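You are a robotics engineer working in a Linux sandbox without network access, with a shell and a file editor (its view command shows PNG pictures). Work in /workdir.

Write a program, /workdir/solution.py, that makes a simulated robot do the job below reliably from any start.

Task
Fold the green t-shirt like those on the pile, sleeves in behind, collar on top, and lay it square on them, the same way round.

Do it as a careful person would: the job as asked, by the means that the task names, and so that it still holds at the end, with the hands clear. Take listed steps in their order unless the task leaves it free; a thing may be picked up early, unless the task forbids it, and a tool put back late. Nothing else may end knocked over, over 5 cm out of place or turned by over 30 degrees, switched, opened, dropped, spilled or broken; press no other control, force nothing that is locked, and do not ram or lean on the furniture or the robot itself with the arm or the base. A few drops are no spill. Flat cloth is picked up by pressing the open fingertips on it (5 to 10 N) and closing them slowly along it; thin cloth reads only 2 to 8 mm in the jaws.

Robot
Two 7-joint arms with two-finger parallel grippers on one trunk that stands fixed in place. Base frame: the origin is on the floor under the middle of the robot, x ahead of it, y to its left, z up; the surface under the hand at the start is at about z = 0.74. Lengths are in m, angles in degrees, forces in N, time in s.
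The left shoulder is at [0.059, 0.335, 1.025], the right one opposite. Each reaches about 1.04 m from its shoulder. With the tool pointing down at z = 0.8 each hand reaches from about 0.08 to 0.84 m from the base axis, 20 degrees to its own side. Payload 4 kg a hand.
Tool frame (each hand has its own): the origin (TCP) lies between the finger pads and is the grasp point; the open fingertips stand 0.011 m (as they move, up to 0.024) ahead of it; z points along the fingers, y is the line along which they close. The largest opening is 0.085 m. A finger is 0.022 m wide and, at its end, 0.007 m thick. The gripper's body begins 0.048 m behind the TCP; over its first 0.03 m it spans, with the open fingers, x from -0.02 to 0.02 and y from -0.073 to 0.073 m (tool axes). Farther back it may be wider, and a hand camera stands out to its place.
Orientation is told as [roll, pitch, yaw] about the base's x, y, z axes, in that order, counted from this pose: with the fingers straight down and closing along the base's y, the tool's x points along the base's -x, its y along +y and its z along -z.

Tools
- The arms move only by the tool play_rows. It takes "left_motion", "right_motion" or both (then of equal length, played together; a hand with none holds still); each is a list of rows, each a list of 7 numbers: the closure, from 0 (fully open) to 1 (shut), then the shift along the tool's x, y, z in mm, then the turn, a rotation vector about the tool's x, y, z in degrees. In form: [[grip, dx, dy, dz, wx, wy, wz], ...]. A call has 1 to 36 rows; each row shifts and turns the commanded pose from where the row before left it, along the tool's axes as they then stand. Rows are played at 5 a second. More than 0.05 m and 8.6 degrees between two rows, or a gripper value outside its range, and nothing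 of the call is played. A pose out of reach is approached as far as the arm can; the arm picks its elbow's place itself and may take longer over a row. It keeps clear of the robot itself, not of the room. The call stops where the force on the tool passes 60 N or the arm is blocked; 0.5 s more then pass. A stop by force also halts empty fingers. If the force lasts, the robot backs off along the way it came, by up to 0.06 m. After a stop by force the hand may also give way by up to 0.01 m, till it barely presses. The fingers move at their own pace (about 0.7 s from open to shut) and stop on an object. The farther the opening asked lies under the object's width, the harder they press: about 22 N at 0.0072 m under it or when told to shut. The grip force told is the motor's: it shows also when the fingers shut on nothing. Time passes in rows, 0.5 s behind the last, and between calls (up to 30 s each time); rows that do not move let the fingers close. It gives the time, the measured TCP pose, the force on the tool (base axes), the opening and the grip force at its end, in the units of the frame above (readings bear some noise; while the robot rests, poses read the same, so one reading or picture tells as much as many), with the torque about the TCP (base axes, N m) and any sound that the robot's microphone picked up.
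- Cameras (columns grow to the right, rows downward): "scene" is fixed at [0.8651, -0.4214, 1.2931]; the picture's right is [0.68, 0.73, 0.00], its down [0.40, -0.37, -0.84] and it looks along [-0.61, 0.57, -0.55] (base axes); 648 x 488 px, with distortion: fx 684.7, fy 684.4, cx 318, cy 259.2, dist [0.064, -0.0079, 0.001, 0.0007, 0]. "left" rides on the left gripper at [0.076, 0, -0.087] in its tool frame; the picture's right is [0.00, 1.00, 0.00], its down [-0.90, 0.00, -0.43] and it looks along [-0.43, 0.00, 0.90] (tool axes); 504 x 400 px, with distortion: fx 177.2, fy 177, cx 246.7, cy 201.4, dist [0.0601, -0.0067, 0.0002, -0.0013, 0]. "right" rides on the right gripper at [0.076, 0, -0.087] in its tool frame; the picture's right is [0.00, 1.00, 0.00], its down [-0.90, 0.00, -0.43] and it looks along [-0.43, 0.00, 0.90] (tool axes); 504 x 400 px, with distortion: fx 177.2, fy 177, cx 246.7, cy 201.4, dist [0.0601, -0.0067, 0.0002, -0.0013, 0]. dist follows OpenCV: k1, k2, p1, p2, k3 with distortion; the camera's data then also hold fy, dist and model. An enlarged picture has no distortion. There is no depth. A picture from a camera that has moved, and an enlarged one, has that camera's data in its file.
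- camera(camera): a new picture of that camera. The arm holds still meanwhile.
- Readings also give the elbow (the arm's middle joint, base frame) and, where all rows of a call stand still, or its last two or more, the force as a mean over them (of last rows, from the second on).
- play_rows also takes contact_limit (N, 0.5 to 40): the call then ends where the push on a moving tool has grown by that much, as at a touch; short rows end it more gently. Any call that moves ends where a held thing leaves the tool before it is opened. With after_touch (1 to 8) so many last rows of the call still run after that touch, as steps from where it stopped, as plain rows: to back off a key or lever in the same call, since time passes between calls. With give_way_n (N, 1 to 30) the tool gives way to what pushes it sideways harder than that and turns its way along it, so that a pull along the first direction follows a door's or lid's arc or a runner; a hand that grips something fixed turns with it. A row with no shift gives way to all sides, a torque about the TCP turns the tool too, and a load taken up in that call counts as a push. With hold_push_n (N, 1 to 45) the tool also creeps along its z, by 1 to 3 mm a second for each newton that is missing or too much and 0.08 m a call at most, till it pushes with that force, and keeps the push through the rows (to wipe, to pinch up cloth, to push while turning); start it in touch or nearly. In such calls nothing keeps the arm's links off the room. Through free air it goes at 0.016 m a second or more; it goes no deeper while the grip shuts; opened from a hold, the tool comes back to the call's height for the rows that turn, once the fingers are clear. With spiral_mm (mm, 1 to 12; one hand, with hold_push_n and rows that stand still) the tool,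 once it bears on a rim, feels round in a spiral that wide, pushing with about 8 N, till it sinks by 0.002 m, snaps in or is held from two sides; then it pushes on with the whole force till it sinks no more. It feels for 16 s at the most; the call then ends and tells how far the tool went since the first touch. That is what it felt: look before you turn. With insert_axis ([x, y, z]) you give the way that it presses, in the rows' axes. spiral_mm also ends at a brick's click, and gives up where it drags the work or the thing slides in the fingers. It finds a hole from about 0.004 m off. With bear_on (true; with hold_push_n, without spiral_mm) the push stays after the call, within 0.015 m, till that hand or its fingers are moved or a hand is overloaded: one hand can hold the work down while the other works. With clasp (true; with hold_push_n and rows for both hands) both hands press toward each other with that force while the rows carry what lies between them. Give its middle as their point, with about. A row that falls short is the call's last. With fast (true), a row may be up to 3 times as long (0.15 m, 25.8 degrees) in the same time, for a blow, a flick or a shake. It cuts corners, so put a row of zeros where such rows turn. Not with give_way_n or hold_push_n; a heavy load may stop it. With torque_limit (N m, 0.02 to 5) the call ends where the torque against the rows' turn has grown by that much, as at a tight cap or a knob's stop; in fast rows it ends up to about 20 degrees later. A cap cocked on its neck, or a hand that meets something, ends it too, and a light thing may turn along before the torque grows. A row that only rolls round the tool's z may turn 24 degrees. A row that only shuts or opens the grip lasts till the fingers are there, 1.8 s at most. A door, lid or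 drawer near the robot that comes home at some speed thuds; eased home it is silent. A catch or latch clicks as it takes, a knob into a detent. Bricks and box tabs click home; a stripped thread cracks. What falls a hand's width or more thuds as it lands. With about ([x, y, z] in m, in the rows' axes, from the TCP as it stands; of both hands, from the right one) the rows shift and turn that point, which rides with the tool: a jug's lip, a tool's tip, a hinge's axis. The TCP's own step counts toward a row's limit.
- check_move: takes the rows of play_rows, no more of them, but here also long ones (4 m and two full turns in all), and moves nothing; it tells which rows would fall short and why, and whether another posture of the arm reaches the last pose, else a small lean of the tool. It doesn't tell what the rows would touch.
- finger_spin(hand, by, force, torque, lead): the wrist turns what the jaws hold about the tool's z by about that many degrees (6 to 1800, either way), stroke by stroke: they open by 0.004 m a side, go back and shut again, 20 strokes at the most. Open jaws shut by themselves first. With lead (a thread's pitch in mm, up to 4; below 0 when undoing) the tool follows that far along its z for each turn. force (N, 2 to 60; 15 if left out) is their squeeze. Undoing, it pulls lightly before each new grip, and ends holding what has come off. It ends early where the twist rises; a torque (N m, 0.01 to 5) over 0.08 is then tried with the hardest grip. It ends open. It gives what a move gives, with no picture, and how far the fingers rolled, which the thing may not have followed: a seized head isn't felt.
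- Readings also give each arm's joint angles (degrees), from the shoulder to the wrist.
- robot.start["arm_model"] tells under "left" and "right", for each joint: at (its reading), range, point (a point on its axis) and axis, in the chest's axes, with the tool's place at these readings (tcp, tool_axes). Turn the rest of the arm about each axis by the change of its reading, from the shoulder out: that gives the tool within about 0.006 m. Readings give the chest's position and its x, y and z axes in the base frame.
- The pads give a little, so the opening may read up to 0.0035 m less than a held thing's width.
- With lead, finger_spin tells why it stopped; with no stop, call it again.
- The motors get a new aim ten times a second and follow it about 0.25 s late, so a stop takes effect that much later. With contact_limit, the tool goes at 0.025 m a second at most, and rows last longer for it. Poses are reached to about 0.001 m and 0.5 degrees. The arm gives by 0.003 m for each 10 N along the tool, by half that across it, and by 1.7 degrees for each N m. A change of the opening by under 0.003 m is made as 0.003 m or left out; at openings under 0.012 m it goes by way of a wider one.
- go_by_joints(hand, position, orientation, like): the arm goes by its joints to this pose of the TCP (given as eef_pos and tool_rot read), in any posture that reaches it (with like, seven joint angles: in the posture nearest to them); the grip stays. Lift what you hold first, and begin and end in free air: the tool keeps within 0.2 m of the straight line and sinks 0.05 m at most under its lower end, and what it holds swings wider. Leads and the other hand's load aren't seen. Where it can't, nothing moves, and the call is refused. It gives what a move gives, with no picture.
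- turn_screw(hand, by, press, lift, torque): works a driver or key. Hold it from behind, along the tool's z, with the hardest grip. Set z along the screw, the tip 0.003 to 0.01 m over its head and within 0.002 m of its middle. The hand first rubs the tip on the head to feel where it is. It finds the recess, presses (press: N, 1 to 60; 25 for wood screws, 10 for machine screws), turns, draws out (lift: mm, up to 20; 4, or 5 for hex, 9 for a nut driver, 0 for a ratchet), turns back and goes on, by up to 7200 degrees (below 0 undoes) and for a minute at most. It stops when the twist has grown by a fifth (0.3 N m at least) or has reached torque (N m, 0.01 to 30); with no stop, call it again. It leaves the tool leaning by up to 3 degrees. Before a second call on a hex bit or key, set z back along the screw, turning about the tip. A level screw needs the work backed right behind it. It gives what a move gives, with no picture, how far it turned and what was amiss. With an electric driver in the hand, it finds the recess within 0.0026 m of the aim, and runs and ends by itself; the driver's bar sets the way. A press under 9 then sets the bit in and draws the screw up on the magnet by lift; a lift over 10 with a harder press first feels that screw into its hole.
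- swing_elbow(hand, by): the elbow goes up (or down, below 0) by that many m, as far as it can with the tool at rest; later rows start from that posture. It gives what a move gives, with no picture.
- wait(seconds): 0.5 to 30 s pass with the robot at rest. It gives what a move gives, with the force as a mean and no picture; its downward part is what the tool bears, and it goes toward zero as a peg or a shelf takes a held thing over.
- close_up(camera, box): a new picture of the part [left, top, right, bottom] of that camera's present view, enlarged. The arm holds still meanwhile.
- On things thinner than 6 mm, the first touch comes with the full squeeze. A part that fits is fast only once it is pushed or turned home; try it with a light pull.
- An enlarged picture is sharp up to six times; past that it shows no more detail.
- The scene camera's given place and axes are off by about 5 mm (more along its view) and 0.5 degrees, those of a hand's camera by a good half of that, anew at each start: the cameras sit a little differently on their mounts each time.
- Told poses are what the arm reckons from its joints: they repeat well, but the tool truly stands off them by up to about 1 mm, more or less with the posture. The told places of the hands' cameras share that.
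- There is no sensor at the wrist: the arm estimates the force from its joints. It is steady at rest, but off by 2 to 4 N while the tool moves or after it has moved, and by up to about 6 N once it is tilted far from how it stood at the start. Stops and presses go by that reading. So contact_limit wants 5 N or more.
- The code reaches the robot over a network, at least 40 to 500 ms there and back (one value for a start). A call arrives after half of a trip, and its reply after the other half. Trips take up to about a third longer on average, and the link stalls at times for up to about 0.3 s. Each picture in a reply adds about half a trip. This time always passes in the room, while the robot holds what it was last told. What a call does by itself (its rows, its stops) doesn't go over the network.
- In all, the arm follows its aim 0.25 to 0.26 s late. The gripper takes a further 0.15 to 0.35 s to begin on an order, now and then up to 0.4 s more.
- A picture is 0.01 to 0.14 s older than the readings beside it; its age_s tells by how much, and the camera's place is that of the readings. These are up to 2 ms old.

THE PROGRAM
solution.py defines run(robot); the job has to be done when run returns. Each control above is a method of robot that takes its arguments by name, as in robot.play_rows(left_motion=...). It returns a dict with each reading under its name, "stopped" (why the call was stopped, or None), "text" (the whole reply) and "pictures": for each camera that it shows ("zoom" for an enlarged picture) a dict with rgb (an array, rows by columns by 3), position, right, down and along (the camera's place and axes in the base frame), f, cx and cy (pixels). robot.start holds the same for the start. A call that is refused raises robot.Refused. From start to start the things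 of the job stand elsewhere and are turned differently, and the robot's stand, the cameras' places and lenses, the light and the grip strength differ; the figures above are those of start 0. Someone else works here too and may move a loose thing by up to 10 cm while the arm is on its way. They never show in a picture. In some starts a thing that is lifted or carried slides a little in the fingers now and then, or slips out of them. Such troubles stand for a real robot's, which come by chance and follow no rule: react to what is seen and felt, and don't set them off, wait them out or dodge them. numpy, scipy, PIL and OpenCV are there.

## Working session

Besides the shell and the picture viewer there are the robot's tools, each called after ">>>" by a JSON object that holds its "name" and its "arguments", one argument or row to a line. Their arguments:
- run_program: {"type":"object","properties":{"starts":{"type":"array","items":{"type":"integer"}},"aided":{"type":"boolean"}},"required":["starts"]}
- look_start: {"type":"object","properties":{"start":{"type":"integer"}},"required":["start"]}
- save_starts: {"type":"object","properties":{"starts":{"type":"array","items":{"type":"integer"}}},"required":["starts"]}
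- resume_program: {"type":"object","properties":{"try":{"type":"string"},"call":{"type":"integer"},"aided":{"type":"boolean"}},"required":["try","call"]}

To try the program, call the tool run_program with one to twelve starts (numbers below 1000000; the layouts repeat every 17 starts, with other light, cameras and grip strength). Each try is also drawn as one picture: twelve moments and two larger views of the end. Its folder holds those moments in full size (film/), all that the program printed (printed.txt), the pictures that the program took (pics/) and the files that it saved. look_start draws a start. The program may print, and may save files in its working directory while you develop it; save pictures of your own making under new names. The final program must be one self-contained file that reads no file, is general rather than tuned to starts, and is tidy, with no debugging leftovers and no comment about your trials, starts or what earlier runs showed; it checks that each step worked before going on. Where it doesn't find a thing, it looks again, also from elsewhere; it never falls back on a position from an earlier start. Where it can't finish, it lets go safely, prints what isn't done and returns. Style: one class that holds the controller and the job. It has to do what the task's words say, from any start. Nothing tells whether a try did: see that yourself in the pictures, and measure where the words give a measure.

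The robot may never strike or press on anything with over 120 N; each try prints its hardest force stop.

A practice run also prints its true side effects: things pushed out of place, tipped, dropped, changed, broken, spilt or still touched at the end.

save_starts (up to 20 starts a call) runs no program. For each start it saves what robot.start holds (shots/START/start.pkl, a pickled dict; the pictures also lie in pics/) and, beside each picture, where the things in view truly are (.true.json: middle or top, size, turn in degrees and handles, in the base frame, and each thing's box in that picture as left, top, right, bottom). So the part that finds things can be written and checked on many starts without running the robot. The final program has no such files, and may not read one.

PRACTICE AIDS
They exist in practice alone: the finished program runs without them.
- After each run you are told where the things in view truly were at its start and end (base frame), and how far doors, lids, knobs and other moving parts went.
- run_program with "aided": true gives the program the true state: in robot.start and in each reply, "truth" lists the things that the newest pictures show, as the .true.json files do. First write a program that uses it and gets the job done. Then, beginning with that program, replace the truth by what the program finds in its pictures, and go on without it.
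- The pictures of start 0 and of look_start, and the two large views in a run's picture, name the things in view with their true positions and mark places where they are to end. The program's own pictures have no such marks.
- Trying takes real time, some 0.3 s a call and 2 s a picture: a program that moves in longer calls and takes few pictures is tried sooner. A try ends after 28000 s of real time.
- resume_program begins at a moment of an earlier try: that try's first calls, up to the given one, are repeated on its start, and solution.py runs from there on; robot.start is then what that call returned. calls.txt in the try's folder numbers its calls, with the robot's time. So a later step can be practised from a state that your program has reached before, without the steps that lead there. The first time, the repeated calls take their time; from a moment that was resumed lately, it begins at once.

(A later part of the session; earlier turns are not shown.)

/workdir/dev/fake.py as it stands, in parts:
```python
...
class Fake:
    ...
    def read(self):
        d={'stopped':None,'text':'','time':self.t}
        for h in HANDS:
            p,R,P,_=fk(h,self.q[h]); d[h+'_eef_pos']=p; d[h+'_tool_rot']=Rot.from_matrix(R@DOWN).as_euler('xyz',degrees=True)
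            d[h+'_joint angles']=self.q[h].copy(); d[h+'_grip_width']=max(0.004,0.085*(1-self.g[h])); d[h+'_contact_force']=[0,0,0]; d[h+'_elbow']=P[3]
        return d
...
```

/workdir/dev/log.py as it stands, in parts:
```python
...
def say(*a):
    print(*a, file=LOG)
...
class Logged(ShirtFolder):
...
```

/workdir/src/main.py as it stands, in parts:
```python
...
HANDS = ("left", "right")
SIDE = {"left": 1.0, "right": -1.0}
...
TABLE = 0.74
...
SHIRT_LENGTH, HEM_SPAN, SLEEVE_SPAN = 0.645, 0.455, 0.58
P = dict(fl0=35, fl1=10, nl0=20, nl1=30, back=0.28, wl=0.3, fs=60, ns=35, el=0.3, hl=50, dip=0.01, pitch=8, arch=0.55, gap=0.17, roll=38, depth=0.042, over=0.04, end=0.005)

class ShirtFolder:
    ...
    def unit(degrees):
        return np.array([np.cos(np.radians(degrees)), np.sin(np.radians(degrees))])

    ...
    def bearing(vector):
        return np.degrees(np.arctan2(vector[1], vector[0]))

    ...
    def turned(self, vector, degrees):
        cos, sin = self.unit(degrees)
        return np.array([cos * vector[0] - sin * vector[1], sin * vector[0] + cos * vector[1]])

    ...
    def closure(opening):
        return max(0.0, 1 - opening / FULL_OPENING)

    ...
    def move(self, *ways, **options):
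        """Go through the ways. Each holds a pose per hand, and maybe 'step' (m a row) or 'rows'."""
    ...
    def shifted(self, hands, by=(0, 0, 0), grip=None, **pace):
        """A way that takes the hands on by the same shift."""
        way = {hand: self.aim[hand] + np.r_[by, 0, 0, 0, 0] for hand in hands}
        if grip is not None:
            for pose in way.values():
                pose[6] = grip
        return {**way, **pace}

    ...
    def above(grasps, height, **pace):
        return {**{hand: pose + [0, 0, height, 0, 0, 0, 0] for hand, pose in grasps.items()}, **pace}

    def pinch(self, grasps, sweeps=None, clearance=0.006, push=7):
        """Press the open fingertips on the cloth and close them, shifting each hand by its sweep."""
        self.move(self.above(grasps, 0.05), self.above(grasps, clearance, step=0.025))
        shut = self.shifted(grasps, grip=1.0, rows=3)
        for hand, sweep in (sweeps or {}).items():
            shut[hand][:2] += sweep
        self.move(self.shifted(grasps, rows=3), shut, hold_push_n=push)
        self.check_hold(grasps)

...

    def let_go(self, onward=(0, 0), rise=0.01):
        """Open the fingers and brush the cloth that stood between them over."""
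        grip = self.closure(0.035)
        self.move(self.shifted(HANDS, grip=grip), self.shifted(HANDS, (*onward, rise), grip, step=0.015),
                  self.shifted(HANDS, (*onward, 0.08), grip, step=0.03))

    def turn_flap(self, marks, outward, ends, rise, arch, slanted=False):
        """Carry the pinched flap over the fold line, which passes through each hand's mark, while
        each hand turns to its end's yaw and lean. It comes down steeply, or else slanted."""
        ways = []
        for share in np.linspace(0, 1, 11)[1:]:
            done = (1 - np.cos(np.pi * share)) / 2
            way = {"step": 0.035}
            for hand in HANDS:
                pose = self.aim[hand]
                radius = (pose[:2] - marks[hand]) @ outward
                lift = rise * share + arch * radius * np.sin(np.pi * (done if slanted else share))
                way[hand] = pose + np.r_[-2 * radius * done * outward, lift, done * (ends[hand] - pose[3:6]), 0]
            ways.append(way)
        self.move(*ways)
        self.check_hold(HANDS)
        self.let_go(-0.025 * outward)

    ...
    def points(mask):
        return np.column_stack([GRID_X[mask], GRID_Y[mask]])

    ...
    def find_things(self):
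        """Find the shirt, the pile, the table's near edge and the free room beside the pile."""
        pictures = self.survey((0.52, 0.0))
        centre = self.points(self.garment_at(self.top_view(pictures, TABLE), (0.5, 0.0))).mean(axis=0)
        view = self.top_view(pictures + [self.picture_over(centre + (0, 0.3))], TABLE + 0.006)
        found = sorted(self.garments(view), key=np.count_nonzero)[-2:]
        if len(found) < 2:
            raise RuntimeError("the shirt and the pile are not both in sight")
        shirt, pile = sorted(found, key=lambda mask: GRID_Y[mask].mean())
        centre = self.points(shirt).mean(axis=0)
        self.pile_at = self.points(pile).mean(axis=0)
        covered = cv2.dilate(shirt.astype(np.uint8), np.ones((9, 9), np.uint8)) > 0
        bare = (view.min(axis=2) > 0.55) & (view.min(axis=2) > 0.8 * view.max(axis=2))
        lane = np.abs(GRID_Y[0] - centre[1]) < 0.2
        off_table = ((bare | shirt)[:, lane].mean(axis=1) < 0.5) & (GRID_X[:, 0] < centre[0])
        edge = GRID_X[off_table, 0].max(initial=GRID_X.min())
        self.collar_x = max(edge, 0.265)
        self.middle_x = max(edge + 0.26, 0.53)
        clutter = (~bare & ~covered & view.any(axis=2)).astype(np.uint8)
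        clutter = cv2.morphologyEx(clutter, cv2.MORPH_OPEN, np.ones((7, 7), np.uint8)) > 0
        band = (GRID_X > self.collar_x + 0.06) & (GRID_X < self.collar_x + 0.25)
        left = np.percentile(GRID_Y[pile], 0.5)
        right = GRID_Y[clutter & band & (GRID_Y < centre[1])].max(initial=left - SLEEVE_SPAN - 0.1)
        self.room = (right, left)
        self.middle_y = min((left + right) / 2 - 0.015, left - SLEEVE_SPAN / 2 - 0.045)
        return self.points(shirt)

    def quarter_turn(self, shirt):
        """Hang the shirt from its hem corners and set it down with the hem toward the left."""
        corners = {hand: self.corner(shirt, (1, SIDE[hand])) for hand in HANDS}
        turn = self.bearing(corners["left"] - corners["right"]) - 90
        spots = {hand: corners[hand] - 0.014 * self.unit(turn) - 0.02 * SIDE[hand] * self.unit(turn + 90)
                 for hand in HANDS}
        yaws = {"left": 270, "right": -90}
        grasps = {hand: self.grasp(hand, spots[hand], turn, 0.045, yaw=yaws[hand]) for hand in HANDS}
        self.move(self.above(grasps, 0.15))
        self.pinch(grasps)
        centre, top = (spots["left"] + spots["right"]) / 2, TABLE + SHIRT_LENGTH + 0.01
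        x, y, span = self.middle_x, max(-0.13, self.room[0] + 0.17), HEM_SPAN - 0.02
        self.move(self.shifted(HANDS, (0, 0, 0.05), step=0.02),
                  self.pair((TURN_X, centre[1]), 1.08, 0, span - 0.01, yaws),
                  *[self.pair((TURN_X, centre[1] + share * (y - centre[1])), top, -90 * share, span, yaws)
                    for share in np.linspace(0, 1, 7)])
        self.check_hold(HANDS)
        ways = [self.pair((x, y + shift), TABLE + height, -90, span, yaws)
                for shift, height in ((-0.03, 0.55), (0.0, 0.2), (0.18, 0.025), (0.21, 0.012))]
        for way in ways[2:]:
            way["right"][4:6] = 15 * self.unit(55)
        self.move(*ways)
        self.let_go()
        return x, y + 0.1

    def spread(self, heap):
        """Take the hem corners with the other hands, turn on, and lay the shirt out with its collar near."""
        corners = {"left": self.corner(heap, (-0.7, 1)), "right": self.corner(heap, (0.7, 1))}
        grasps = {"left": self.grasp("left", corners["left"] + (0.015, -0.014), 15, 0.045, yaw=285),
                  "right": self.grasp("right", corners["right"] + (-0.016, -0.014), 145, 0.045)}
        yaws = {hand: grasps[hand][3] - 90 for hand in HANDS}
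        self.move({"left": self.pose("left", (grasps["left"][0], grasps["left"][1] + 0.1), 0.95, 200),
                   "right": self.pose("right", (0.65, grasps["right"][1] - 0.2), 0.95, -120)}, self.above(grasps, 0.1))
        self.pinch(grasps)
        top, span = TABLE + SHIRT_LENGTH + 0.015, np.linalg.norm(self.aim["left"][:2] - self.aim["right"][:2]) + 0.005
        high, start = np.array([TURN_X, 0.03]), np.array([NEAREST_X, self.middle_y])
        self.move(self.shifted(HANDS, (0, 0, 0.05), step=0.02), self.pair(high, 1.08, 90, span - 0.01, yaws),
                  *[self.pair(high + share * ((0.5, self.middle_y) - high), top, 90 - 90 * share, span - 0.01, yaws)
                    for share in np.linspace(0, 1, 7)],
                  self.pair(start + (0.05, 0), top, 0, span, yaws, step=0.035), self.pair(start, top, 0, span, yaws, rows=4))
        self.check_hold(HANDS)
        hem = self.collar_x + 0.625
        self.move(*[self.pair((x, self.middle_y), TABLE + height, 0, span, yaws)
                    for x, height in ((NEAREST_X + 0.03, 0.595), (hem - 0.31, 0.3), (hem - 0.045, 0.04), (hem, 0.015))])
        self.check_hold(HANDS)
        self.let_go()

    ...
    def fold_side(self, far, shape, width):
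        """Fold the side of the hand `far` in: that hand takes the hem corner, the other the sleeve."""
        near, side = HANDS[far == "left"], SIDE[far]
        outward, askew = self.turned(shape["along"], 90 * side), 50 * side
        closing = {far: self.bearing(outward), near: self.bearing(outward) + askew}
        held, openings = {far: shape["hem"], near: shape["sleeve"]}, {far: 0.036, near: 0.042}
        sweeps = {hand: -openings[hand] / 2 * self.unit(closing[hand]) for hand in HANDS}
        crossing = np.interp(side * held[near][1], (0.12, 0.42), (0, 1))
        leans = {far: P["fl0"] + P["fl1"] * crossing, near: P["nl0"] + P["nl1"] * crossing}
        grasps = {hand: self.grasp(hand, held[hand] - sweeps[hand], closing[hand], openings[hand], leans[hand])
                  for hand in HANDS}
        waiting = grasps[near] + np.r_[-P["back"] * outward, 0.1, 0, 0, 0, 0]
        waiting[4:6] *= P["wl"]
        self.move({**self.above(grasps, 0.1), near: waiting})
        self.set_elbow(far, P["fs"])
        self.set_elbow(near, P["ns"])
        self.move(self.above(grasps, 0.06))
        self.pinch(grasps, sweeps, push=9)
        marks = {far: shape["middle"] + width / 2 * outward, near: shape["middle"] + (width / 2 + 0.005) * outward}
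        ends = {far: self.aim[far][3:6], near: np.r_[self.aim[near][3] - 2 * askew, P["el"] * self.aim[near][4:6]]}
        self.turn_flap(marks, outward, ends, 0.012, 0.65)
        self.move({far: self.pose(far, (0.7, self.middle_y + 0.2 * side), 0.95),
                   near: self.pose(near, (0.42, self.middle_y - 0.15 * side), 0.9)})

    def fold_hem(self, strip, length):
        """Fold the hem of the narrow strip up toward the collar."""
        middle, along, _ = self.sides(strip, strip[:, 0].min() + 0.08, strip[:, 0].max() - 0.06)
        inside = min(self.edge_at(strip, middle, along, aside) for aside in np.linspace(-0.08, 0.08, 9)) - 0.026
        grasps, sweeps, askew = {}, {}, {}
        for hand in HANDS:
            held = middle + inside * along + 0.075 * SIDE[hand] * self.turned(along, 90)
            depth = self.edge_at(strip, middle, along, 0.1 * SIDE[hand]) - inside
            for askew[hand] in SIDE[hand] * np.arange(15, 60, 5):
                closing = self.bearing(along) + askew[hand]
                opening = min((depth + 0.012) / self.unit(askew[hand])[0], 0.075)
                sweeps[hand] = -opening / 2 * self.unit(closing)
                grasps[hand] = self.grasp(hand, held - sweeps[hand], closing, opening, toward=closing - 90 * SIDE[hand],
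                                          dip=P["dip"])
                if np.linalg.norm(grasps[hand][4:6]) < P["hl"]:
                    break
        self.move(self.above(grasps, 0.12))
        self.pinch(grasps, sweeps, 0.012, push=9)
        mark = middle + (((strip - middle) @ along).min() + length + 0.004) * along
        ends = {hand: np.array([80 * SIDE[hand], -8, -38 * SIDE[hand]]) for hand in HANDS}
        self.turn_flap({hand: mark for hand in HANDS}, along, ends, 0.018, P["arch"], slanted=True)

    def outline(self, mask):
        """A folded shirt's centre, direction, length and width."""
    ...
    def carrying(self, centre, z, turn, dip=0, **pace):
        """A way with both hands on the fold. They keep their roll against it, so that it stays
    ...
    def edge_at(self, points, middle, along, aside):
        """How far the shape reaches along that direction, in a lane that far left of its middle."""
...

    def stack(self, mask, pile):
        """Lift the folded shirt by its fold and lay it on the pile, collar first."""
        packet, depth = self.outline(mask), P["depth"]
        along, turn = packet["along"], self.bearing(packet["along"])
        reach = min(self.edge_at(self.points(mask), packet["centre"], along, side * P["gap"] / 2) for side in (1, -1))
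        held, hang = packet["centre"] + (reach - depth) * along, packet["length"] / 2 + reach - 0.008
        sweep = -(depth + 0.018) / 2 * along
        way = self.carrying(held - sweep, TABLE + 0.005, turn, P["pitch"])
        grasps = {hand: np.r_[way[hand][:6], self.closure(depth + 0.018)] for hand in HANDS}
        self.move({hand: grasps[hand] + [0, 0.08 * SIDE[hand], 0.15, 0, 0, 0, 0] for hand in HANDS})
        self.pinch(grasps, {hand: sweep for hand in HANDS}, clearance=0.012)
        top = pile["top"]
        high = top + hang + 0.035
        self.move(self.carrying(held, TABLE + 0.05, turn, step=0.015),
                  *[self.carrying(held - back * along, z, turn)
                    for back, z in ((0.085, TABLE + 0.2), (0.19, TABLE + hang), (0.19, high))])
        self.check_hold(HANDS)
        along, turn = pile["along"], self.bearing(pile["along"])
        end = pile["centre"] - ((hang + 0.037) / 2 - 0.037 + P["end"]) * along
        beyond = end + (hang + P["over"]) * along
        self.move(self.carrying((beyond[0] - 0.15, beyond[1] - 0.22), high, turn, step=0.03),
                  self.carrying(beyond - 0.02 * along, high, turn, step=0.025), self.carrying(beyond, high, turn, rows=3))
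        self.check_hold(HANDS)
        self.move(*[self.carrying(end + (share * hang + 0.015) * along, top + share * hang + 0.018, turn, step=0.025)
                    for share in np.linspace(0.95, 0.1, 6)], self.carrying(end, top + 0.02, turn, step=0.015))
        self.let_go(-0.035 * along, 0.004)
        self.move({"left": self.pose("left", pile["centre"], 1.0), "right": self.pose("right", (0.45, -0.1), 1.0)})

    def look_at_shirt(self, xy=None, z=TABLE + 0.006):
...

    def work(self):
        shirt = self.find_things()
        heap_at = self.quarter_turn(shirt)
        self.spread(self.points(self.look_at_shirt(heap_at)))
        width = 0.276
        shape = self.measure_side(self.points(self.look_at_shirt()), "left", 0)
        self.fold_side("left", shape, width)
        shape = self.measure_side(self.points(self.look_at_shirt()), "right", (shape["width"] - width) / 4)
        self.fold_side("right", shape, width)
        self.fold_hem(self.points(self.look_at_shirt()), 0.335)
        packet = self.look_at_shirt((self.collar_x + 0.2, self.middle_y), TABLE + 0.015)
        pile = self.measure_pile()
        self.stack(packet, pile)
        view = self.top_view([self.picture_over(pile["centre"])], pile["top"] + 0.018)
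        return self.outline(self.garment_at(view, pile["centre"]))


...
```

>>> {"name": "resume_program", "arguments": {
  "try": "020_start35",
  "call": 50,
  "aided": true
}}

```text
start 35: the program ran to its end; ended at 139 s after 8 calls; force stops 0; side effects: none; picture: runs/021_start35/film.png
truly, at the start (base frame, m): green t-shirt middle [0.415, -0.084, 0.753], its own corners (two of the hem, then the upper outer ends) [[0.589, -0.326, 0.742], [0.628, 0.093, 0.741], [0.316, 0.182, 0.75], [0.284, -0.305, 0.777]], the middle of its top edge [0.28, -0.06, 0.742], 45% lying open; small martini glass middle [0.567, -0.445, 0.796], turned 90.0 degrees; carafe stopper middle [0.56, -0.518, 0.758], turned 90.0 degrees; small holder middle [0.56, -0.546, 0.746], turned -90.0 degrees; atomiser cap middle [0.56, -0.572, 0.764], turned 90.0 degrees; napkin middle [0.378, -0.545, 0.74], its own corners [[0.245, -0.409, 0.741], [0.241, -0.669, 0.742], [0.504, -0.676, 0.741], [0.508, -0.416, 0.741]], 100% lying open; folded green t-shirt middle [0.424, 0.376, 0.769], turned -89.0 degrees; folded green t-shirt middle [0.441, 0.381, 0.749], turned -91.0 degrees; copper cup middle [0.567, -0.646, 0.761], turned 90.0 degrees
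truly, at the end (base frame, m): green t-shirt middle [0.578, -0.074, 0.75], its own corners (two of the hem, then the upper outer ends) [[0.844, -0.061, 0.751], [0.846, -0.127, 0.755], [0.378, -0.011, 0.772], [0.379, -0.066, 0.746]], the middle of its top edge [0.284, -0.074, 0.742], 44% lying open; small martini glass middle [0.567, -0.445, 0.796], turned 90.0 degrees
released [0.403, -0.027, 0.796] 0.844 [-0.2, 0.1, 0.3]
open [0.393, -0.016, 0.8] 0.85 [-0.2, 0.1, 0.2]
up [0.378, -0.011, 0.772] 0.787 [-2.1, 0.7, 1.4]
```

```bash
cd /workdir && ls runs/021_start35/pics; python3 -c "
import cv2,numpy as np,glob
r='runs/021_start35/pics/'
L=sorted(glob.glob(r+'*_left.png'))[-3:]; S=sorted(glob.glob(r+'*_scene.png'))[-3:]
f=lambda p:(lambda i:cv2.resize(np.clip((i/np.percentile(i,97))**0.7*240,0,255).astype('u1'),(504,390)))(cv2.imread(p))
cv2.imwrite('pics/t.png',np.vstack([np.hstack([f(p) for p in L]),np.hstack([f(p) for p in S])]))"
```

```text
070_left.json
070_left.png
071_scene.json
071_scene.png
073_left.json
073_left.png
074_scene.json
074_scene.png
076_left.json
076_left.png
077_scene.json
077_scene.png
```

View /workdir/pics/t.png

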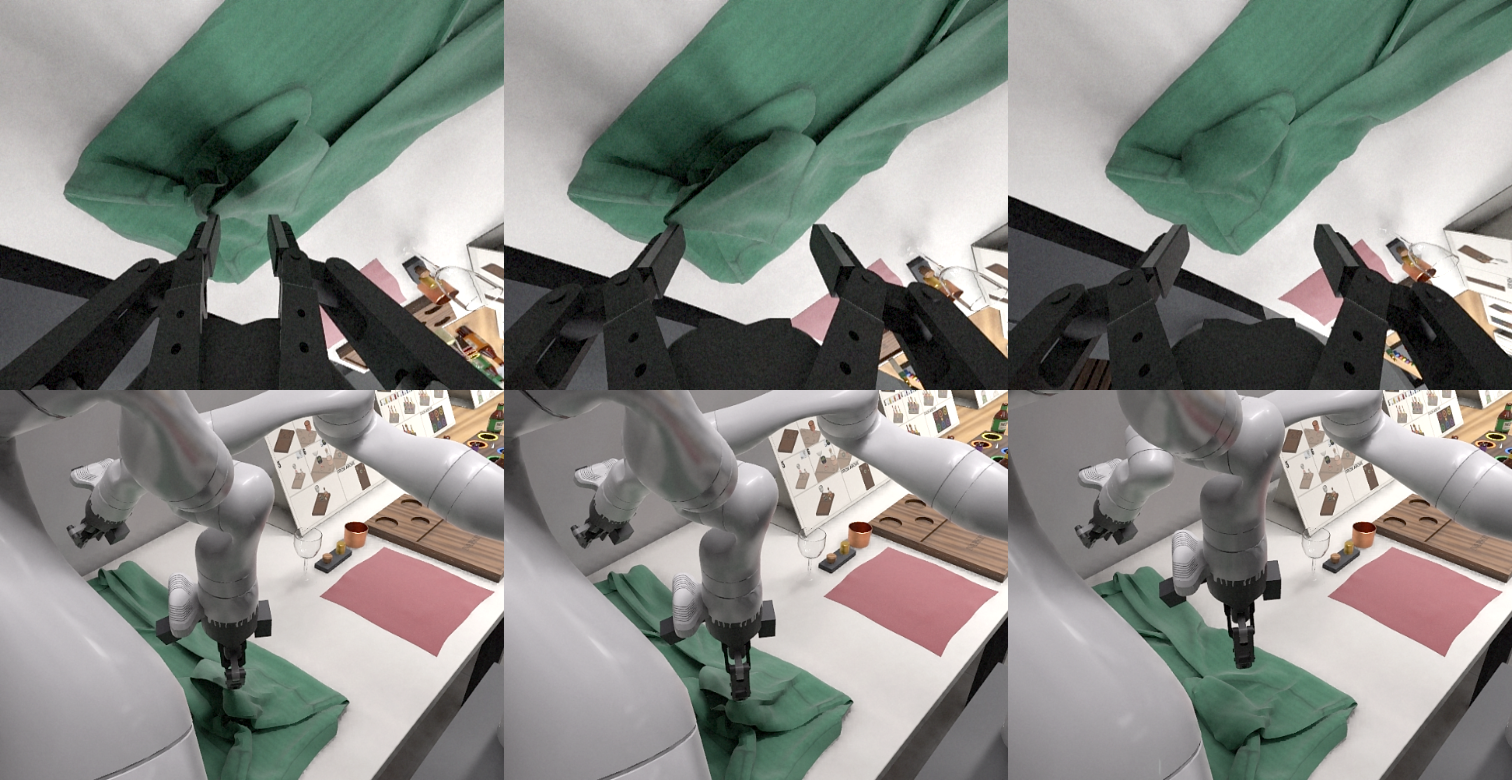

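```bash
cd /workdir && cp src/main.py src/main_020.py && python3 - <<'E'
import re
s=open('src/main.py').read()
old=s[s.index('    def pinch(self'):s.index('    def let_go(self')]
new='''    def pinch(self, grasps, inward, sweeps=None, clearance=0.006, push=7):
        """Press the open fingertips on the cloth and close them, shifting each hand by its sweep.
        A hand that comes up empty tries again a little farther inward."""
        for _ in range(3):
            self.move(self.above(grasps, 0.05), self.above(grasps, clearance, step=0.025))
            shut = self.shifted(grasps, grip=1.0, rows=3)
            for hand in grasps if sweeps else ():
                shut[hand][:2] += sweeps[hand]
            self.move(self.shifted(grasps, rows=3), shut, hold_push_n=push)
            grasps = {hand: pose + np.r_[0.011 * inward[hand], np.zeros(5)]
                      for hand, pose in grasps.items() if not self.holds(hand)}
            if not grasps:
                break
            self.move(self.shifted(grasps, (0, 0, 0.03)))
        self.check_hold()

    def holds(self, hand):
        return self.state[hand + "_grip_width"] > 0.001

    def check_hold(self):
        for hand in HANDS:
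            if not self.holds(hand):
                raise RuntimeError(f"the {hand} hand holds no cloth")

'''
s=s.replace(old,new).replace('self.check_hold(HANDS)','self.check_hold()')
s=s.replace('''        self.move(self.above(grasps, 0.15))
        self.pinch(grasps)
''','''        self.move(self.above(grasps, 0.15))
        self.pinch(grasps, {hand: -self.unit(turn + 45 * SIDE[hand]) for hand in HANDS})
''')
s=s.replace('''self.above(grasps, 0.1))
        self.pinch(grasps)
''','''self.above(grasps, 0.1))
        self.pinch(grasps, {"left": self.unit(-45), "right": self.unit(-135)})
''')
s=s.replace('self.pinch(grasps, sweeps, push=9)','self.pinch(grasps, {hand: -outward for hand in HANDS}, sweeps, push=9)')
s=s.replace('self.pinch(grasps, sweeps, 0.012, push=9)','self.pinch(grasps, {hand: -along for hand in HANDS}, sweeps, 0.012, push=9)')
s=s.replace('''marks = {far: shape["middle"] + width / 2 * outward, near: shape["middle"] + (width / 2 + 0.005) * outward}''',
 '''marks = {far: shape["middle"] + (width / 2 + P["mf"]) * outward, near: shape["middle"] + (width / 2 + P["mn"]) * outward}''')
s=s.replace('held = middle + inside * along + 0.075 * SIDE[hand]','held = middle + inside * along + 0.07 * SIDE[hand]').replace('along, 0.1 * SIDE[hand]) - inside','along, 0.09 * SIDE[hand]) - inside')
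s=s.replace('''        inside = min(self.edge_at(strip, middle, along, aside) for aside in np.linspace(-0.08, 0.08, 9)) - 0.026
''','''        inside = min(self.edge_at(strip, middle, along, aside) for aside in np.linspace(-0.08, 0.08, 9)) - 0.026
        inside = min(inside, self.wall - 0.055 - middle[0])
''')
s=s.replace('''            for askew[hand] in SIDE[hand] * np.arange(15, 60, 5):''','''            depth = min(depth, self.wall - 0.032 - held[0])
            for askew[hand] in SIDE[hand] * np.arange(15, 60, 5):''')
s=s.replace('''        self.collar_x = max(edge, 0.265)
''','''        self.wall = edge + 0.735
        self.collar_x = max(edge, 0.265)
''')
s=s.replace('self.look_at_shirt()), 0.335)','self.look_at_shirt()), 0.357)')
old=s[s.index('    def stack(self'):s.index('        top = pile["top"]\n')]
new='''    def pinch_fold(self, mask, depth=0.042, beyond=0.018, pitch=8, outer=1.0, push=7):
        packet = self.outline(mask)
        along, turn = packet["along"], self.bearing(packet["along"])
        reach = min(self.edge_at(self.points(mask), packet["centre"], along, side * P["gap"] / 2) for side in (1, -1))
        opening = depth + beyond
        middle = packet["centre"] + (reach + beyond - opening / 2) * along
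        sweep = (0.5 - outer) * opening * along
        way = self.carrying(middle, TABLE + 0.005, turn, pitch)
        grasps = {hand: np.r_[way[hand][:6], self.closure(opening)] for hand in HANDS}
        self.move({hand: grasps[hand] + [0, 0.08 * SIDE[hand], 0.15, 0, 0, 0, 0] for hand in HANDS})
        self.pinch(grasps, {hand: -along for hand in HANDS}, {hand: sweep for hand in HANDS}, 0.012, push)
        return packet, middle + sweep, packet["length"] / 2 + reach - 0.008

    def stack(self, mask, pile):
        """Lift the folded shirt by its fold and lay it on the pile, collar first."""
        packet, held, hang = self.pinch_fold(mask)
        along, turn = packet["along"], self.bearing(packet["along"])
'''
s=s.replace(old,new)
s=s.replace('P = dict(','P = dict(mf=-0.012, mn=0.008, ')
open('src/main.py','w').write(s)
E
cat > dev/e13.py <<'E'

VARIANTS = [dict(), dict(outer=0.0, beyond=0.006, depth=0.045), dict(depth=0.028), dict(outer=0.5, beyond=-0.004, depth=0.05, pitch=0),
            dict(pitch=16), dict(outer=0.5, beyond=0.008, depth=0.038, pitch=8)]
def truth(k):
    r = k.robot.camera(camera="left"); tr = r["truth"]
    return next(t for t in (tr["things"] if isinstance(tr, dict) else tr) if t["name"] == "green t-shirt")
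def stack(self, mask, pile):
    first = int(abs(self.robot.start["left_eef_pos"][0] + self.robot.start["pictures"]["scene"]["f"]) * 1e4) % 6
    order = [(first + i) % 6 for i in range(6)]
    for n, v in enumerate(order):
        t0 = truth(self)
        packet, held, hang = self.pinch_fold(mask, **VARIANTS[v])
        along, turn = packet["along"], self.bearing(packet["along"]); across = self.turned(along, 90)
        w0 = [self.state[h + "_grip_width"] for h in HANDS]
        high = TABLE + hang + 0.06
        self.move(self.carrying(held, TABLE + 0.05, turn, step=0.015),
                  *[self.carrying(held - back * along, z, turn) for back, z in ((0.085, TABLE + 0.2), (0.19, TABLE + hang), (0.19, high))])
        out = []
        for i in range(2 if n == 0 else 1):
            if i: self.state = self.robot.wait(seconds=4)
            t = truth(self); c = held - 0.19 * along
            out.append("gap %d hemz %d %d hemy %d %d" % (1000 * (np.subtract(t["own_corners"][0], t["own_corners"][1])[:2] @ across),
                 *[1000 * (high - p[2]) for p in t["own_corners"][:2]], *[1000 * ((p[:2] - c) @ across) for p in t["own_corners"][:2]]))
        self.robot.camera(camera="scene")
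        neck0 = np.array(t0["neck"][:2]) - packet["centre"]
        say("  EXP n%d v%d w0 %.1f %.1f w %.1f %.1f gain %+d skew %+d (neck0 %+d) pk %d gap0 %d" % (n, v, 1000 * w0[0], 1000 * w0[1], *[1000 * self.state[h + "_grip_width"] for h in HANDS],
            1000 * (high - t["neck"][2] - (hang + 0.008 - packet["length"] / 2 - neck0 @ along)), 1000 * ((t["neck"][:2] - c) @ across - neck0 @ across), 1000 * (neck0 @ across), 1000 * packet["length"],
            1000 * (np.subtract(t0["own_corners"][0], t0["own_corners"][1])[:2] @ across)), *out)
        if n == 4: break
        self.check_hold()
        x0 = np.array([self.collar_x + 0.07, self.middle_y]); along = np.array([1.0, 0]); end = x0 + (hang + 0.03) * along
        self.move(self.carrying(x0, high, 0), *[self.carrying(end - (share * hang + 0.015) * along, TABLE + share * hang + 0.018, 0, step=0.04)
                    for share in np.linspace(0.95, 0.1, 4)], self.carrying(end, TABLE + 0.02, 0, step=0.015))
        self.let_go(0.035 * along, 0.004)
        mask = self.look_at_shirt((self.collar_x + 0.28, self.middle_y), TABLE + 0.015)
    raise RuntimeError("experiment over")
Logged.stack = stack
Logged.measure_pile = lambda self: None
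E
cat src/main.py dev/log.py dev/e13.py > solution.py; sed -n 1,40p dev/kdry.py; python3 -c "import ast;ast.parse(open('solution.py').read())"
```

```text
import sys; sys.path[:0]=['/workdir/src','/workdir/dev']
import json, glob
import main; from main import *
from fake import Fake
class K(ShirtFolder):
    def picture(self,hand): return None
    def move(self,*w,**o):
        try: super().move(*w)
        except RuntimeError as e: self.robot.stat[self.robot.stage]['err']=9
        if VERBOSE: print(self.robot.stage,*[(np.round(self.measured(h)[:3],3).tolist(),np.round(self.state[h+'_joint angles']).astype(int).tolist()) for h in HANDS])
def rect(x0,x1,y0,y1): return ShirtFolder.points((GRID_X>x0)&(GRID_X<x1)&(GRID_Y>y0)&(GRID_Y<y1))
def one(s):
    th={}
    for f in glob.glob(f'/workdir/shots/{s}/pics/*.true.json'):
        for t in json.load(open(f))['things']: th[t['name']]=t
    gx,gy=th['small martini glass']['centre'][:2]; edge=gx-0.362; yp=gy+0.821
    B,A=[np.array(c[:2]) for c in th['green t-shirt']['own_corners'][:2]]
    r=Fake(s); k=K(r)
    k.survey((0.52,0)); k.picture_over(np.array(th['green t-shirt']['centre'][:2])+(0,0.3))
    k.room=(yp-0.785,yp-0.135); k.collar_x=c=max(edge,0.265); k.middle_x=max(edge+0.26,0.53); k.middle_y=m=yp-0.475; k.pile_at=np.array([edge+0.218,yp])
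    r.stage='quarter'; x,y=k.quarter_turn(np.array([A+(0.01,0),B+(0.02,0)])); k.survey((x,y))
    r.stage='spread'; k.spread(rect(x-.23,x+.23,y-.1,y+.125)); k.survey((c+.3,m))
    sh=(np.vstack([rect(c+.02,c+.635,m-.237,m+.237),rect(c+.12,c+.22,m-.3,m+.3)]))
    for h in HANDS:
        r.stage='side '+h; k.fold_side(h,k.measure_side(sh,h,0),.276); k.survey((c+.3,m))
    r.stage='hem'; k.fold_hem(rect(c+.015,c+.64,m-.14,m+.14),.33); k.survey((c+.2,m))
    r.stage='look'; k.picture_over(k.pile_at-(0,.12)); k.picture_over(k.pile_at)
    r.stage='stack'; k.stack((GRID_X>c+.02)&(GRID_X<c+.35)&(abs(GRID_Y-m)<.137),{"centre":k.pile_at,"along":np.array([1.,0]),"length":.35,"width":.27,"top":.779})
    k.picture_over(k.pile_at)
    for st in r.stat.values(): st['wall']=yp+0.175-st.pop('ymax'); st['board']=st.pop('ymin')-(yp-0.9)
    if TRACE:
        for t in [t for t in r.trace if t[0]==TRACE][::4]: print(*t[1:])
    return r.stat,r.t
for a in [a for a in sys.argv if '=' in a]:
    main.P[a.split('=')[0]]=float(a.split('=')[1]); sys.argv.remove(a)
TRACE=None
if sys.argv[-1][0]=='@': TRACE=sys.argv.pop()[1:].replace('_',' ')
VERBOSE=False
if __name__=='__main__':
    starts=[int(a) for a in sys.argv[1:]] or [7,12,2,16,0,9,6]
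```

>>> {"name": "run_program", "arguments": {
  "starts": [51,52,53,54,55,56,57,58,59,60,61,62],
  "aided": true
}}

```text
start 51: the program ran to its end; ended at 316 s after 137 calls; force stops 0; side effects: crew shirt is still touched; picture: runs/022_start51/film.png
truly, at the start (base frame, m): green t-shirt middle [0.545, -0.055, 0.753], its own corners (two of the hem, then the upper outer ends) [[0.748, -0.272, 0.742], [0.734, 0.151, 0.741], [0.41, 0.195, 0.751], [0.444, -0.291, 0.777]], the middle of its top edge [0.408, -0.049, 0.742], 45% lying open; folded green t-shirt middle [0.523, 0.426, 0.769], turned -89.0 degrees; small martini glass middle [0.667, -0.395, 0.796], turned 90.0 degrees; folded green t-shirt middle [0.541, 0.431, 0.749], turned -91.0 degrees; napkin middle [0.479, -0.495, 0.74], its own corners [[0.345, -0.359, 0.741], [0.341, -0.619, 0.742], [0.604, -0.626, 0.741], [0.608, -0.366, 0.741]], 100% lying open; carafe stopper middle [0.66, -0.468, 0.758], turned 90.0 degrees; small holder middle [0.66, -0.496, 0.746], turned -90.0 degrees; atomiser cap middle [0.66, -0.522, 0.764], turned 90.0 degrees
truly, at the end (base frame, m): green t-shirt middle [0.576, -0.03, 0.945], its own corners (two of the hem, then the upper outer ends) [[0.548, 0.036, 0.872], [0.553, -0.211, 0.963], [0.549, -0.125, 0.772], [0.579, 0.054, 0.754]], the middle of its top edge [0.525, -0.003, 0.745], 11% lying open
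Traceback (most recent call last):
  File "solution.py", line 662, in run
    k.work()
    ~~~~~~^^
  File "solution.py", line 593, in work
    self.stack(packet, pile)
    ~~~~~~~~~~^^^^^^^^^^^^^^
  File "solution.py", line 704, in stack
    raise RuntimeError("experiment over")
RuntimeError: experiment over

start 52: the program ran to its end; ended at 276 s after 132 calls; force stops 0; side effects: crew shirt is still touched; picture: runs/022_start52/film.png
truly, at the start (base frame, m): green t-shirt middle [0.415, -0.084, 0.753], its own corners (two of the hem, then the upper outer ends) [[0.589, -0.326, 0.742], [0.628, 0.093, 0.741], [0.315, 0.182, 0.75], [0.284, -0.305, 0.777]], the middle of its top edge [0.281, -0.06, 0.742], 45% lying open; small martini glass middle [0.567, -0.445, 0.796], turned 90.0 degrees; folded green t-shirt middle [0.423, 0.376, 0.769], turned -89.0 degrees; folded green t-shirt middle [0.441, 0.381, 0.749], turned -91.0 degrees; carafe stopper middle [0.56, -0.518, 0.758], turned 90.0 degrees; laundry basket middle [0.78, 0.39, 0.777], turned -90.0 degrees
truly, at the end (base frame, m): green t-shirt middle [0.518, -0.099, 0.969], its own corners (two of the hem, then the upper outer ends) [[0.496, 0.08, 0.855], [0.477, -0.234, 0.853], [0.499, -0.149, 0.858], [0.502, -0.035, 0.831]], the middle of its top edge [0.55, -0.122, 0.767], 9% lying open
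Traceback (most recent call last):
  File "solution.py", line 662, in run
    k.work()
    ~~~~~~^^
  File "solution.py", line 593, in work
    self.stack(packet, pile)
    ~~~~~~~~~~^^^^^^^^^^^^^^
  File "solution.py", line 704, in stack
    raise RuntimeError("experiment over")
RuntimeError: experiment over

start 53: the program ran to its end; ended at 303 s after 133 calls; force stops 0; side effects: crew shirt is still touched; picture: runs/022_start53/film.png
truly, at the start (base frame, m): green t-shirt middle [0.42, -0.125, 0.753], its own corners (two of the hem, then the upper outer ends) [[0.604, -0.359, 0.742], [0.624, 0.061, 0.741], [0.308, 0.136, 0.751], [0.299, -0.351, 0.777]], the middle of its top edge [0.284, -0.107, 0.742], 45% lying open; small martini glass middle [0.567, -0.495, 0.796], turned 90.0 degrees; carafe stopper middle [0.56, -0.568, 0.758], turned 90.0 degrees; small holder middle [0.56, -0.596, 0.746], turned -90.0 degrees; atomiser cap middle [0.56, -0.622, 0.764], turned 90.0 degrees; napkin middle [0.379, -0.595, 0.74], its own corners [[0.245, -0.459, 0.741], [0.241, -0.719, 0.742], [0.504, -0.726, 0.741], [0.508, -0.466, 0.741]], 100% lying open; folded green t-shirt middle [0.409, 0.33, 0.769], turned -88.0 degrees; folded green t-shirt middle [0.425, 0.336, 0.749], turned -90.0 degrees; copper cup middle [0.567, -0.696, 0.761], turned 90.0 degrees
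truly, at the end (base frame, m): green t-shirt middle [0.57, -0.127, 1.003], its own corners (two of the hem, then the upper outer ends) [[0.525, -0.052, 0.906], [0.528, -0.264, 0.97], [0.545, -0.184, 0.913], [0.553, -0.016, 0.801]], the middle of its top edge [0.568, -0.214, 0.778], 9% lying open
Traceback (most recent call last):
  File "solution.py", line 662, in run
    k.work()
    ~~~~~~^^
  File "solution.py", line 593, in work
    self.stack(packet, pile)
    ~~~~~~~~~~^^^^^^^^^^^^^^
  File "solution.py", line 704, in stack
    raise RuntimeError("experiment over")
RuntimeError: experiment over

start 54: the program ran to its end; ended at 325 s after 134 calls; force stops 0; side effects: crew shirt is still touched; picture: runs/022_start54/film.png
truly, at the start (base frame, m): green t-shirt middle [0.497, -0.049, 0.753], its own corners (two of the hem, then the upper outer ends) [[0.69, -0.276, 0.742], [0.697, 0.148, 0.741], [0.376, 0.208, 0.75], [0.385, -0.28, 0.777]], the middle of its top edge [0.361, -0.036, 0.742], 45% lying open; small martini glass middle [0.617, -0.395, 0.796], turned 90.0 degrees; carafe stopper middle [0.61, -0.468, 0.758], turned 90.0 degrees; napkin middle [0.428, -0.495, 0.74], its own corners [[0.295, -0.359, 0.741], [0.291, -0.619, 0.742], [0.554, -0.626, 0.741], [0.558, -0.366, 0.741]], 100% lying open; small holder middle [0.61, -0.496, 0.746], turned -90.0 degrees; atomiser cap middle [0.61, -0.522, 0.764], turned 90.0 degrees; folded green t-shirt middle [0.474, 0.426, 0.769], turned -89.0 degrees; folded green t-shirt middle [0.491, 0.431, 0.749], turned -91.0 degrees; copper cup middle [0.617, -0.596, 0.761], turned 90.0 degrees
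truly, at the end (base frame, m): green t-shirt middle [0.484, -0.042, 1.012], its own corners (two of the hem, then the upper outer ends) [[0.485, 0.117, 0.915], [0.465, -0.139, 0.908], [0.459, -0.05, 0.943], [0.461, 0.048, 0.849]], the middle of its top edge [0.472, -0.08, 0.792], 8% lying open
Traceback (most recent call last):
  File "solution.py", line 662, in run
    k.work()
    ~~~~~~^^
  File "solution.py", line 593, in work
    self.stack(packet, pile)
    ~~~~~~~~~~^^^^^^^^^^^^^^
  File "solution.py", line 704, in stack
    raise RuntimeError("experiment over")
RuntimeError: experiment over

start 55: the program ran to its end; ended at 286 s after 134 calls; force stops 0; side effects: crew shirt is still touched; picture: runs/022_start55/film.png
truly, at the start (base frame, m): green t-shirt middle [0.498, -0.004, 0.753], its own corners (two of the hem, then the upper outer ends) [[0.702, -0.221, 0.742], [0.684, 0.2, 0.741], [0.362, 0.246, 0.75], [0.398, -0.241, 0.777]], the middle of its top edge [0.361, 0.001, 0.742], 45% lying open; folded green t-shirt middle [0.46, 0.479, 0.769], turned -90.0 degrees; small martini glass middle [0.617, -0.345, 0.796], turned 90.0 degrees; folded green t-shirt middle [0.477, 0.482, 0.749], turned -93.0 degrees; napkin middle [0.429, -0.445, 0.74], its own corners [[0.295, -0.309, 0.741], [0.291, -0.569, 0.742], [0.554, -0.576, 0.741], [0.558, -0.316, 0.741]], 100% lying open; carafe stopper middle [0.61, -0.418, 0.758], turned 90.0 degrees
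truly, at the end (base frame, m): green t-shirt middle [0.48, 0.002, 1.008], its own corners (two of the hem, then the upper outer ends) [[0.45, 0.122, 0.889], [0.439, -0.178, 0.875], [0.455, -0.003, 0.873], [0.474, 0.013, 0.949]], the middle of its top edge [0.488, 0.048, 0.813], 8% lying open
Traceback (most recent call last):
  File "solution.py", line 662, in run
    k.work()
    ~~~~~~^^
  File "solution.py", line 593, in work
    self.stack(packet, pile)
    ~~~~~~~~~~^^^^^^^^^^^^^^
  File "solution.py", line 704, in stack
    raise RuntimeError("experiment over")
RuntimeError: experiment over

start 56: the program ran to its end; ended at 306 s after 132 calls; force stops 0; side effects: crew shirt is still touched; picture: runs/022_start56/film.png
truly, at the start (base frame, m): green t-shirt middle [0.445, -0.116, 0.753], its own corners (two of the hem, then the upper outer ends) [[0.674, -0.307, 0.742], [0.608, 0.112, 0.741], [0.282, 0.116, 0.75], [0.374, -0.362, 0.778]], the middle of its top edge [0.308, -0.127, 0.742], 45% lying open; folded green t-shirt middle [0.423, 0.376, 0.769], turned -89.0 degrees; small martini glass middle [0.567, -0.445, 0.796], turned 90.0 degrees; folded green t-shirt middle [0.441, 0.381, 0.749], turned -91.0 degrees; carafe stopper middle [0.56, -0.518, 0.758], turned 90.0 degrees; laundry basket middle [0.78, 0.39, 0.777], turned -90.0 degrees; small holder middle [0.56, -0.546, 0.746], turned -90.0 degrees; atomiser cap middle [0.56, -0.572, 0.764], turned 90.0 degrees
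truly, at the end (base frame, m): green t-shirt middle [0.501, -0.078, 0.953], its own corners (two of the hem, then the upper outer ends) [[0.449, 0.067, 0.865], [0.444, -0.205, 0.895], [0.481, -0.137, 0.829], [0.477, 0.003, 0.801]], the middle of its top edge [0.48, -0.081, 0.742], 9% lying open
Traceback (most recent call last):
  File "solution.py", line 662, in run
    k.work()
    ~~~~~~^^
  File "solution.py", line 593, in work
    self.stack(packet, pile)
    ~~~~~~~~~~^^^^^^^^^^^^^^
  File "solution.py", line 704, in stack
    raise RuntimeError("experiment over")
RuntimeError: experiment over

start 57: the program ran to its end; ended at 317 s after 140 calls; force stops 0; side effects: crew shirt is still touched; picture: runs/022_start57/film.png
truly, at the start (base frame, m): green t-shirt middle [0.402, -0.023, 0.753], its own corners (two of the hem, then the upper outer ends) [[0.601, -0.244, 0.742], [0.595, 0.18, 0.741], [0.272, 0.23, 0.751], [0.296, -0.257, 0.777]], the middle of its top edge [0.265, -0.014, 0.742], 45% lying open; small martini glass middle [0.567, -0.395, 0.796], turned 90.0 degrees; folded green t-shirt middle [0.424, 0.426, 0.769], turned -89.0 degrees; folded green t-shirt middle [0.441, 0.431, 0.749], turned -91.0 degrees; carafe stopper middle [0.56, -0.468, 0.758], turned 90.0 degrees; small holder middle [0.56, -0.496, 0.746], turned -90.0 degrees; laundry basket middle [0.78, 0.44, 0.777], turned -90.0 degrees; atomiser cap middle [0.56, -0.522, 0.764], turned 90.0 degrees; napkin middle [0.378, -0.495, 0.74], its own corners [[0.245, -0.359, 0.741], [0.241, -0.619, 0.742], [0.504, -0.626, 0.741], [0.508, -0.366, 0.741]], 100% lying open
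truly, at the end (base frame, m): green t-shirt middle [0.511, -0.004, 0.973], its own corners (two of the hem, then the upper outer ends) [[0.45, 0.097, 0.847], [0.475, -0.161, 0.962], [0.487, -0.129, 0.837], [0.505, 0.082, 0.798]], the middle of its top edge [0.495, 0.06, 0.77], 8% lying open
Traceback (most recent call last):
  File "solution.py", line 662, in run
    k.work()
    ~~~~~~^^
  File "solution.py", line 593, in work
    self.stack(packet, pile)
    ~~~~~~~~~~^^^^^^^^^^^^^^
  File "solution.py", line 704, in stack
    raise RuntimeError("experiment over")
RuntimeError: experiment over

start 58: the program ran to its end; ended at 303 s after 132 calls; force stops 0; side effects: crew shirt is still touched; picture: runs/022_start58/film.png
truly, at the start (base frame, m): green t-shirt middle [0.538, -0.135, 0.753], its own corners (two of the hem, then the upper outer ends) [[0.718, -0.372, 0.742], [0.747, 0.051, 0.741], [0.43, 0.129, 0.75], [0.414, -0.359, 0.778]], the middle of its top edge [0.402, -0.115, 0.742], 46% lying open; small martini glass middle [0.667, -0.495, 0.796], turned 90.0 degrees; carafe stopper middle [0.66, -0.568, 0.758], turned 90.0 degrees; napkin middle [0.479, -0.595, 0.74], its own corners [[0.345, -0.459, 0.741], [0.341, -0.719, 0.742], [0.604, -0.726, 0.741], [0.608, -0.466, 0.741]], 100% lying open; small holder middle [0.66, -0.596, 0.746], turned -90.0 degrees; atomiser cap middle [0.66, -0.622, 0.764], turned 90.0 degrees; folded green t-shirt middle [0.523, 0.326, 0.769], turned -89.0 degrees; copper cup middle [0.667, -0.696, 0.761], turned 90.0 degrees
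truly, at the end (base frame, m): green t-shirt middle [0.538, -0.098, 0.925], its own corners (two of the hem, then the upper outer ends) [[0.506, -0.106, 0.842], [0.466, -0.266, 1.039], [0.503, -0.229, 0.75], [0.536, 0.066, 0.744]], the middle of its top edge [0.528, -0.074, 0.742], 12% lying open
Traceback (most recent call last):
  File "solution.py", line 662, in run
    k.work()
    ~~~~~~^^
  File "solution.py", line 593, in work
    self.stack(packet, pile)
    ~~~~~~~~~~^^^^^^^^^^^^^^
  File "solution.py", line 704, in stack
    raise RuntimeError("experiment over")
RuntimeError: experiment over

start 59: the program ran to its end; ended at 285 s after 132 calls; force stops 0; side effects: crew shirt is still touched; picture: runs/022_start59/film.png
truly, at the start (base frame, m): green t-shirt middle [0.42, 0.023, 0.753], its own corners (two of the hem, then the upper outer ends) [[0.624, -0.194, 0.742], [0.606, 0.227, 0.741], [0.285, 0.273, 0.75], [0.32, -0.213, 0.778]], the middle of its top edge [0.283, 0.028, 0.742], 45% lying open; small martini glass middle [0.567, -0.345, 0.796], turned 90.0 degrees; folded green t-shirt middle [0.415, 0.483, 0.769], turned -89.0 degrees; folded green t-shirt middle [0.432, 0.488, 0.749], turned -91.0 degrees; carafe stopper middle [0.56, -0.418, 0.758], turned 90.0 degrees; small holder middle [0.56, -0.446, 0.746], turned -90.0 degrees; atomiser cap middle [0.56, -0.472, 0.764], turned 90.0 degrees; napkin middle [0.379, -0.445, 0.74], its own corners [[0.245, -0.309, 0.741], [0.241, -0.569, 0.742], [0.504, -0.576, 0.741], [0.508, -0.316, 0.741]], 100% lying open; laundry basket middle [0.78, 0.49, 0.777], turned -90.0 degrees
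truly, at the end (base frame, m): green t-shirt middle [0.527, 0.006, 1.002], its own corners (two of the hem, then the upper outer ends) [[0.507, 0.149, 0.896], [0.503, -0.154, 0.873], [0.535, -0.038, 0.876], [0.503, 0.04, 0.918]], the middle of its top edge [0.546, 0.049, 0.788], 8% lying open; small martini glass middle [0.567, -0.345, 0.796], turned 90.0 degrees
Traceback (most recent call last):
  File "solution.py", line 662, in run
    k.work()
    ~~~~~~^^
  File "solution.py", line 593, in work
    self.stack(packet, pile)
    ~~~~~~~~~~^^^^^^^^^^^^^^
  File "solution.py", line 704, in stack
    raise RuntimeError("experiment over")
RuntimeError: experiment over

start 60: the program ran to its end; ended at 290 s after 134 calls; force stops 0; side effects: crew shirt is still touched; picture: runs/022_start60/film.png
truly, at the start (base frame, m): green t-shirt middle [0.485, -0.133, 0.753], its own corners (two of the hem, then the upper outer ends) [[0.673, -0.364, 0.742], [0.688, 0.06, 0.741], [0.368, 0.126, 0.751], [0.368, -0.361, 0.777]], the middle of its top edge [0.349, -0.117, 0.742], 45% lying open; small martini glass middle [0.617, -0.495, 0.796], turned 90.0 degrees; folded green t-shirt middle [0.475, 0.332, 0.769], turned -88.0 degrees; carafe stopper middle [0.61, -0.568, 0.758], turned 90.0 degrees; folded green t-shirt middle [0.491, 0.338, 0.749], turned -90.0 degrees; small holder middle [0.61, -0.596, 0.746], turned -90.0 degrees; atomiser cap middle [0.61, -0.622, 0.764], turned 90.0 degrees; napkin middle [0.428, -0.595, 0.74], its own corners [[0.295, -0.459, 0.741], [0.291, -0.719, 0.742], [0.554, -0.726, 0.741], [0.558, -0.466, 0.741]], 100% lying open; copper cup middle [0.617, -0.696, 0.761], turned 90.0 degrees
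truly, at the end (base frame, m): green t-shirt middle [0.532, -0.142, 0.983], its own corners (two of the hem, then the upper outer ends) [[0.485, -0.038, 0.847], [0.51, -0.232, 0.853], [0.499, -0.136, 0.933], [0.545, -0.13, 0.889]], the middle of its top edge [0.533, -0.16, 0.781], 7% lying open; small martini glass middle [0.617, -0.495, 0.796], turned 90.0 degrees
Traceback (most recent call last):
  File "solution.py", line 662, in run
    k.work()
    ~~~~~~^^
  File "solution.py", line 593, in work
    self.stack(packet, pile)
    ~~~~~~~~~~^^^^^^^^^^^^^^
  File "solution.py", line 704, in stack
    raise RuntimeError("experiment over")
RuntimeError: experiment over

start 61: the program ran to its end; ended at 312 s after 133 calls; force stops 0; side effects: crew shirt is still touched; picture: runs/022_start61/film.png
truly, at the start (base frame, m): green t-shirt middle [0.399, 0.082, 0.753], its own corners (two of the hem, then the upper outer ends) [[0.594, -0.144, 0.742], [0.594, 0.277, 0.741], [0.276, 0.338, 0.75], [0.289, -0.15, 0.777]], the middle of its top edge [0.263, 0.093, 0.742], 45% lying open; small martini glass middle [0.567, -0.295, 0.796], turned 90.0 degrees; folded green t-shirt middle [0.423, 0.526, 0.769], turned -89.0 degrees; folded green t-shirt middle [0.44, 0.531, 0.749], turned -91.0 degrees; carafe stopper middle [0.56, -0.368, 0.758], turned 90.0 degrees; small holder middle [0.56, -0.396, 0.746], turned -90.0 degrees; laundry basket middle [0.78, 0.54, 0.777], turned -90.0 degrees; atomiser cap middle [0.56, -0.422, 0.764], turned 90.0 degrees; napkin middle [0.379, -0.395, 0.74], its own corners [[0.245, -0.259, 0.741], [0.241, -0.519, 0.742], [0.504, -0.526, 0.741], [0.508, -0.266, 0.741]], 100% lying open; copper cup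 middle [0.567, -0.496, 0.761], turned 90.0 degrees
truly, at the end (base frame, m): green t-shirt middle [0.571, 0.06, 1.006], its own corners (two of the hem, then the upper outer ends) [[0.524, 0.173, 0.877], [0.532, -0.1, 0.933], [0.584, 0.026, 0.873], [0.571, 0.084, 0.902]], the middle of its top edge [0.595, 0.109, 0.787], 8% lying open
Traceback (most recent call last):
  File "solution.py", line 662, in run
    k.work()
    ~~~~~~^^
  File "solution.py", line 593, in work
    self.stack(packet, pile)
    ~~~~~~~~~~^^^^^^^^^^^^^^
  File "solution.py", line 704, in stack
    raise RuntimeError("experiment over")
RuntimeError: experiment over

start 62: the program ran to its end; ended at 343 s after 135 calls; force stops 0; side effects: crew shirt is still touched; picture: runs/022_start62/film.png
truly, at the start (base frame, m): green t-shirt middle [0.539, -0.054, 0.753], its own corners (two of the hem, then the upper outer ends) [[0.74, -0.274, 0.742], [0.728, 0.147, 0.741], [0.407, 0.199, 0.75], [0.435, -0.289, 0.777]], the middle of its top edge [0.402, -0.046, 0.742], 45% lying open; folded green t-shirt middle [0.523, 0.424, 0.769], turned -86.0 degrees; small martini glass middle [0.667, -0.395, 0.796], turned 90.0 degrees; folded green t-shirt middle [0.538, 0.433, 0.749], turned -89.0 degrees
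truly, at the end (base frame, m): green t-shirt middle [0.522, -0.054, 1.016], its own corners (two of the hem, then the upper outer ends) [[0.48, 0.087, 0.913], [0.515, -0.197, 0.871], [0.506, -0.079, 0.88], [0.513, -0.017, 0.967]], the middle of its top edge [0.528, 0.013, 0.825], 8% lying open
Traceback (most recent call last):
  File "solution.py", line 662, in run
    k.work()
    ~~~~~~^^
  File "solution.py", line 593, in work
    self.stack(packet, pile)
    ~~~~~~~~~~^^^^^^^^^^^^^^
  File "solution.py", line 704, in stack
    raise RuntimeError("experiment over")
RuntimeError: experiment over
```

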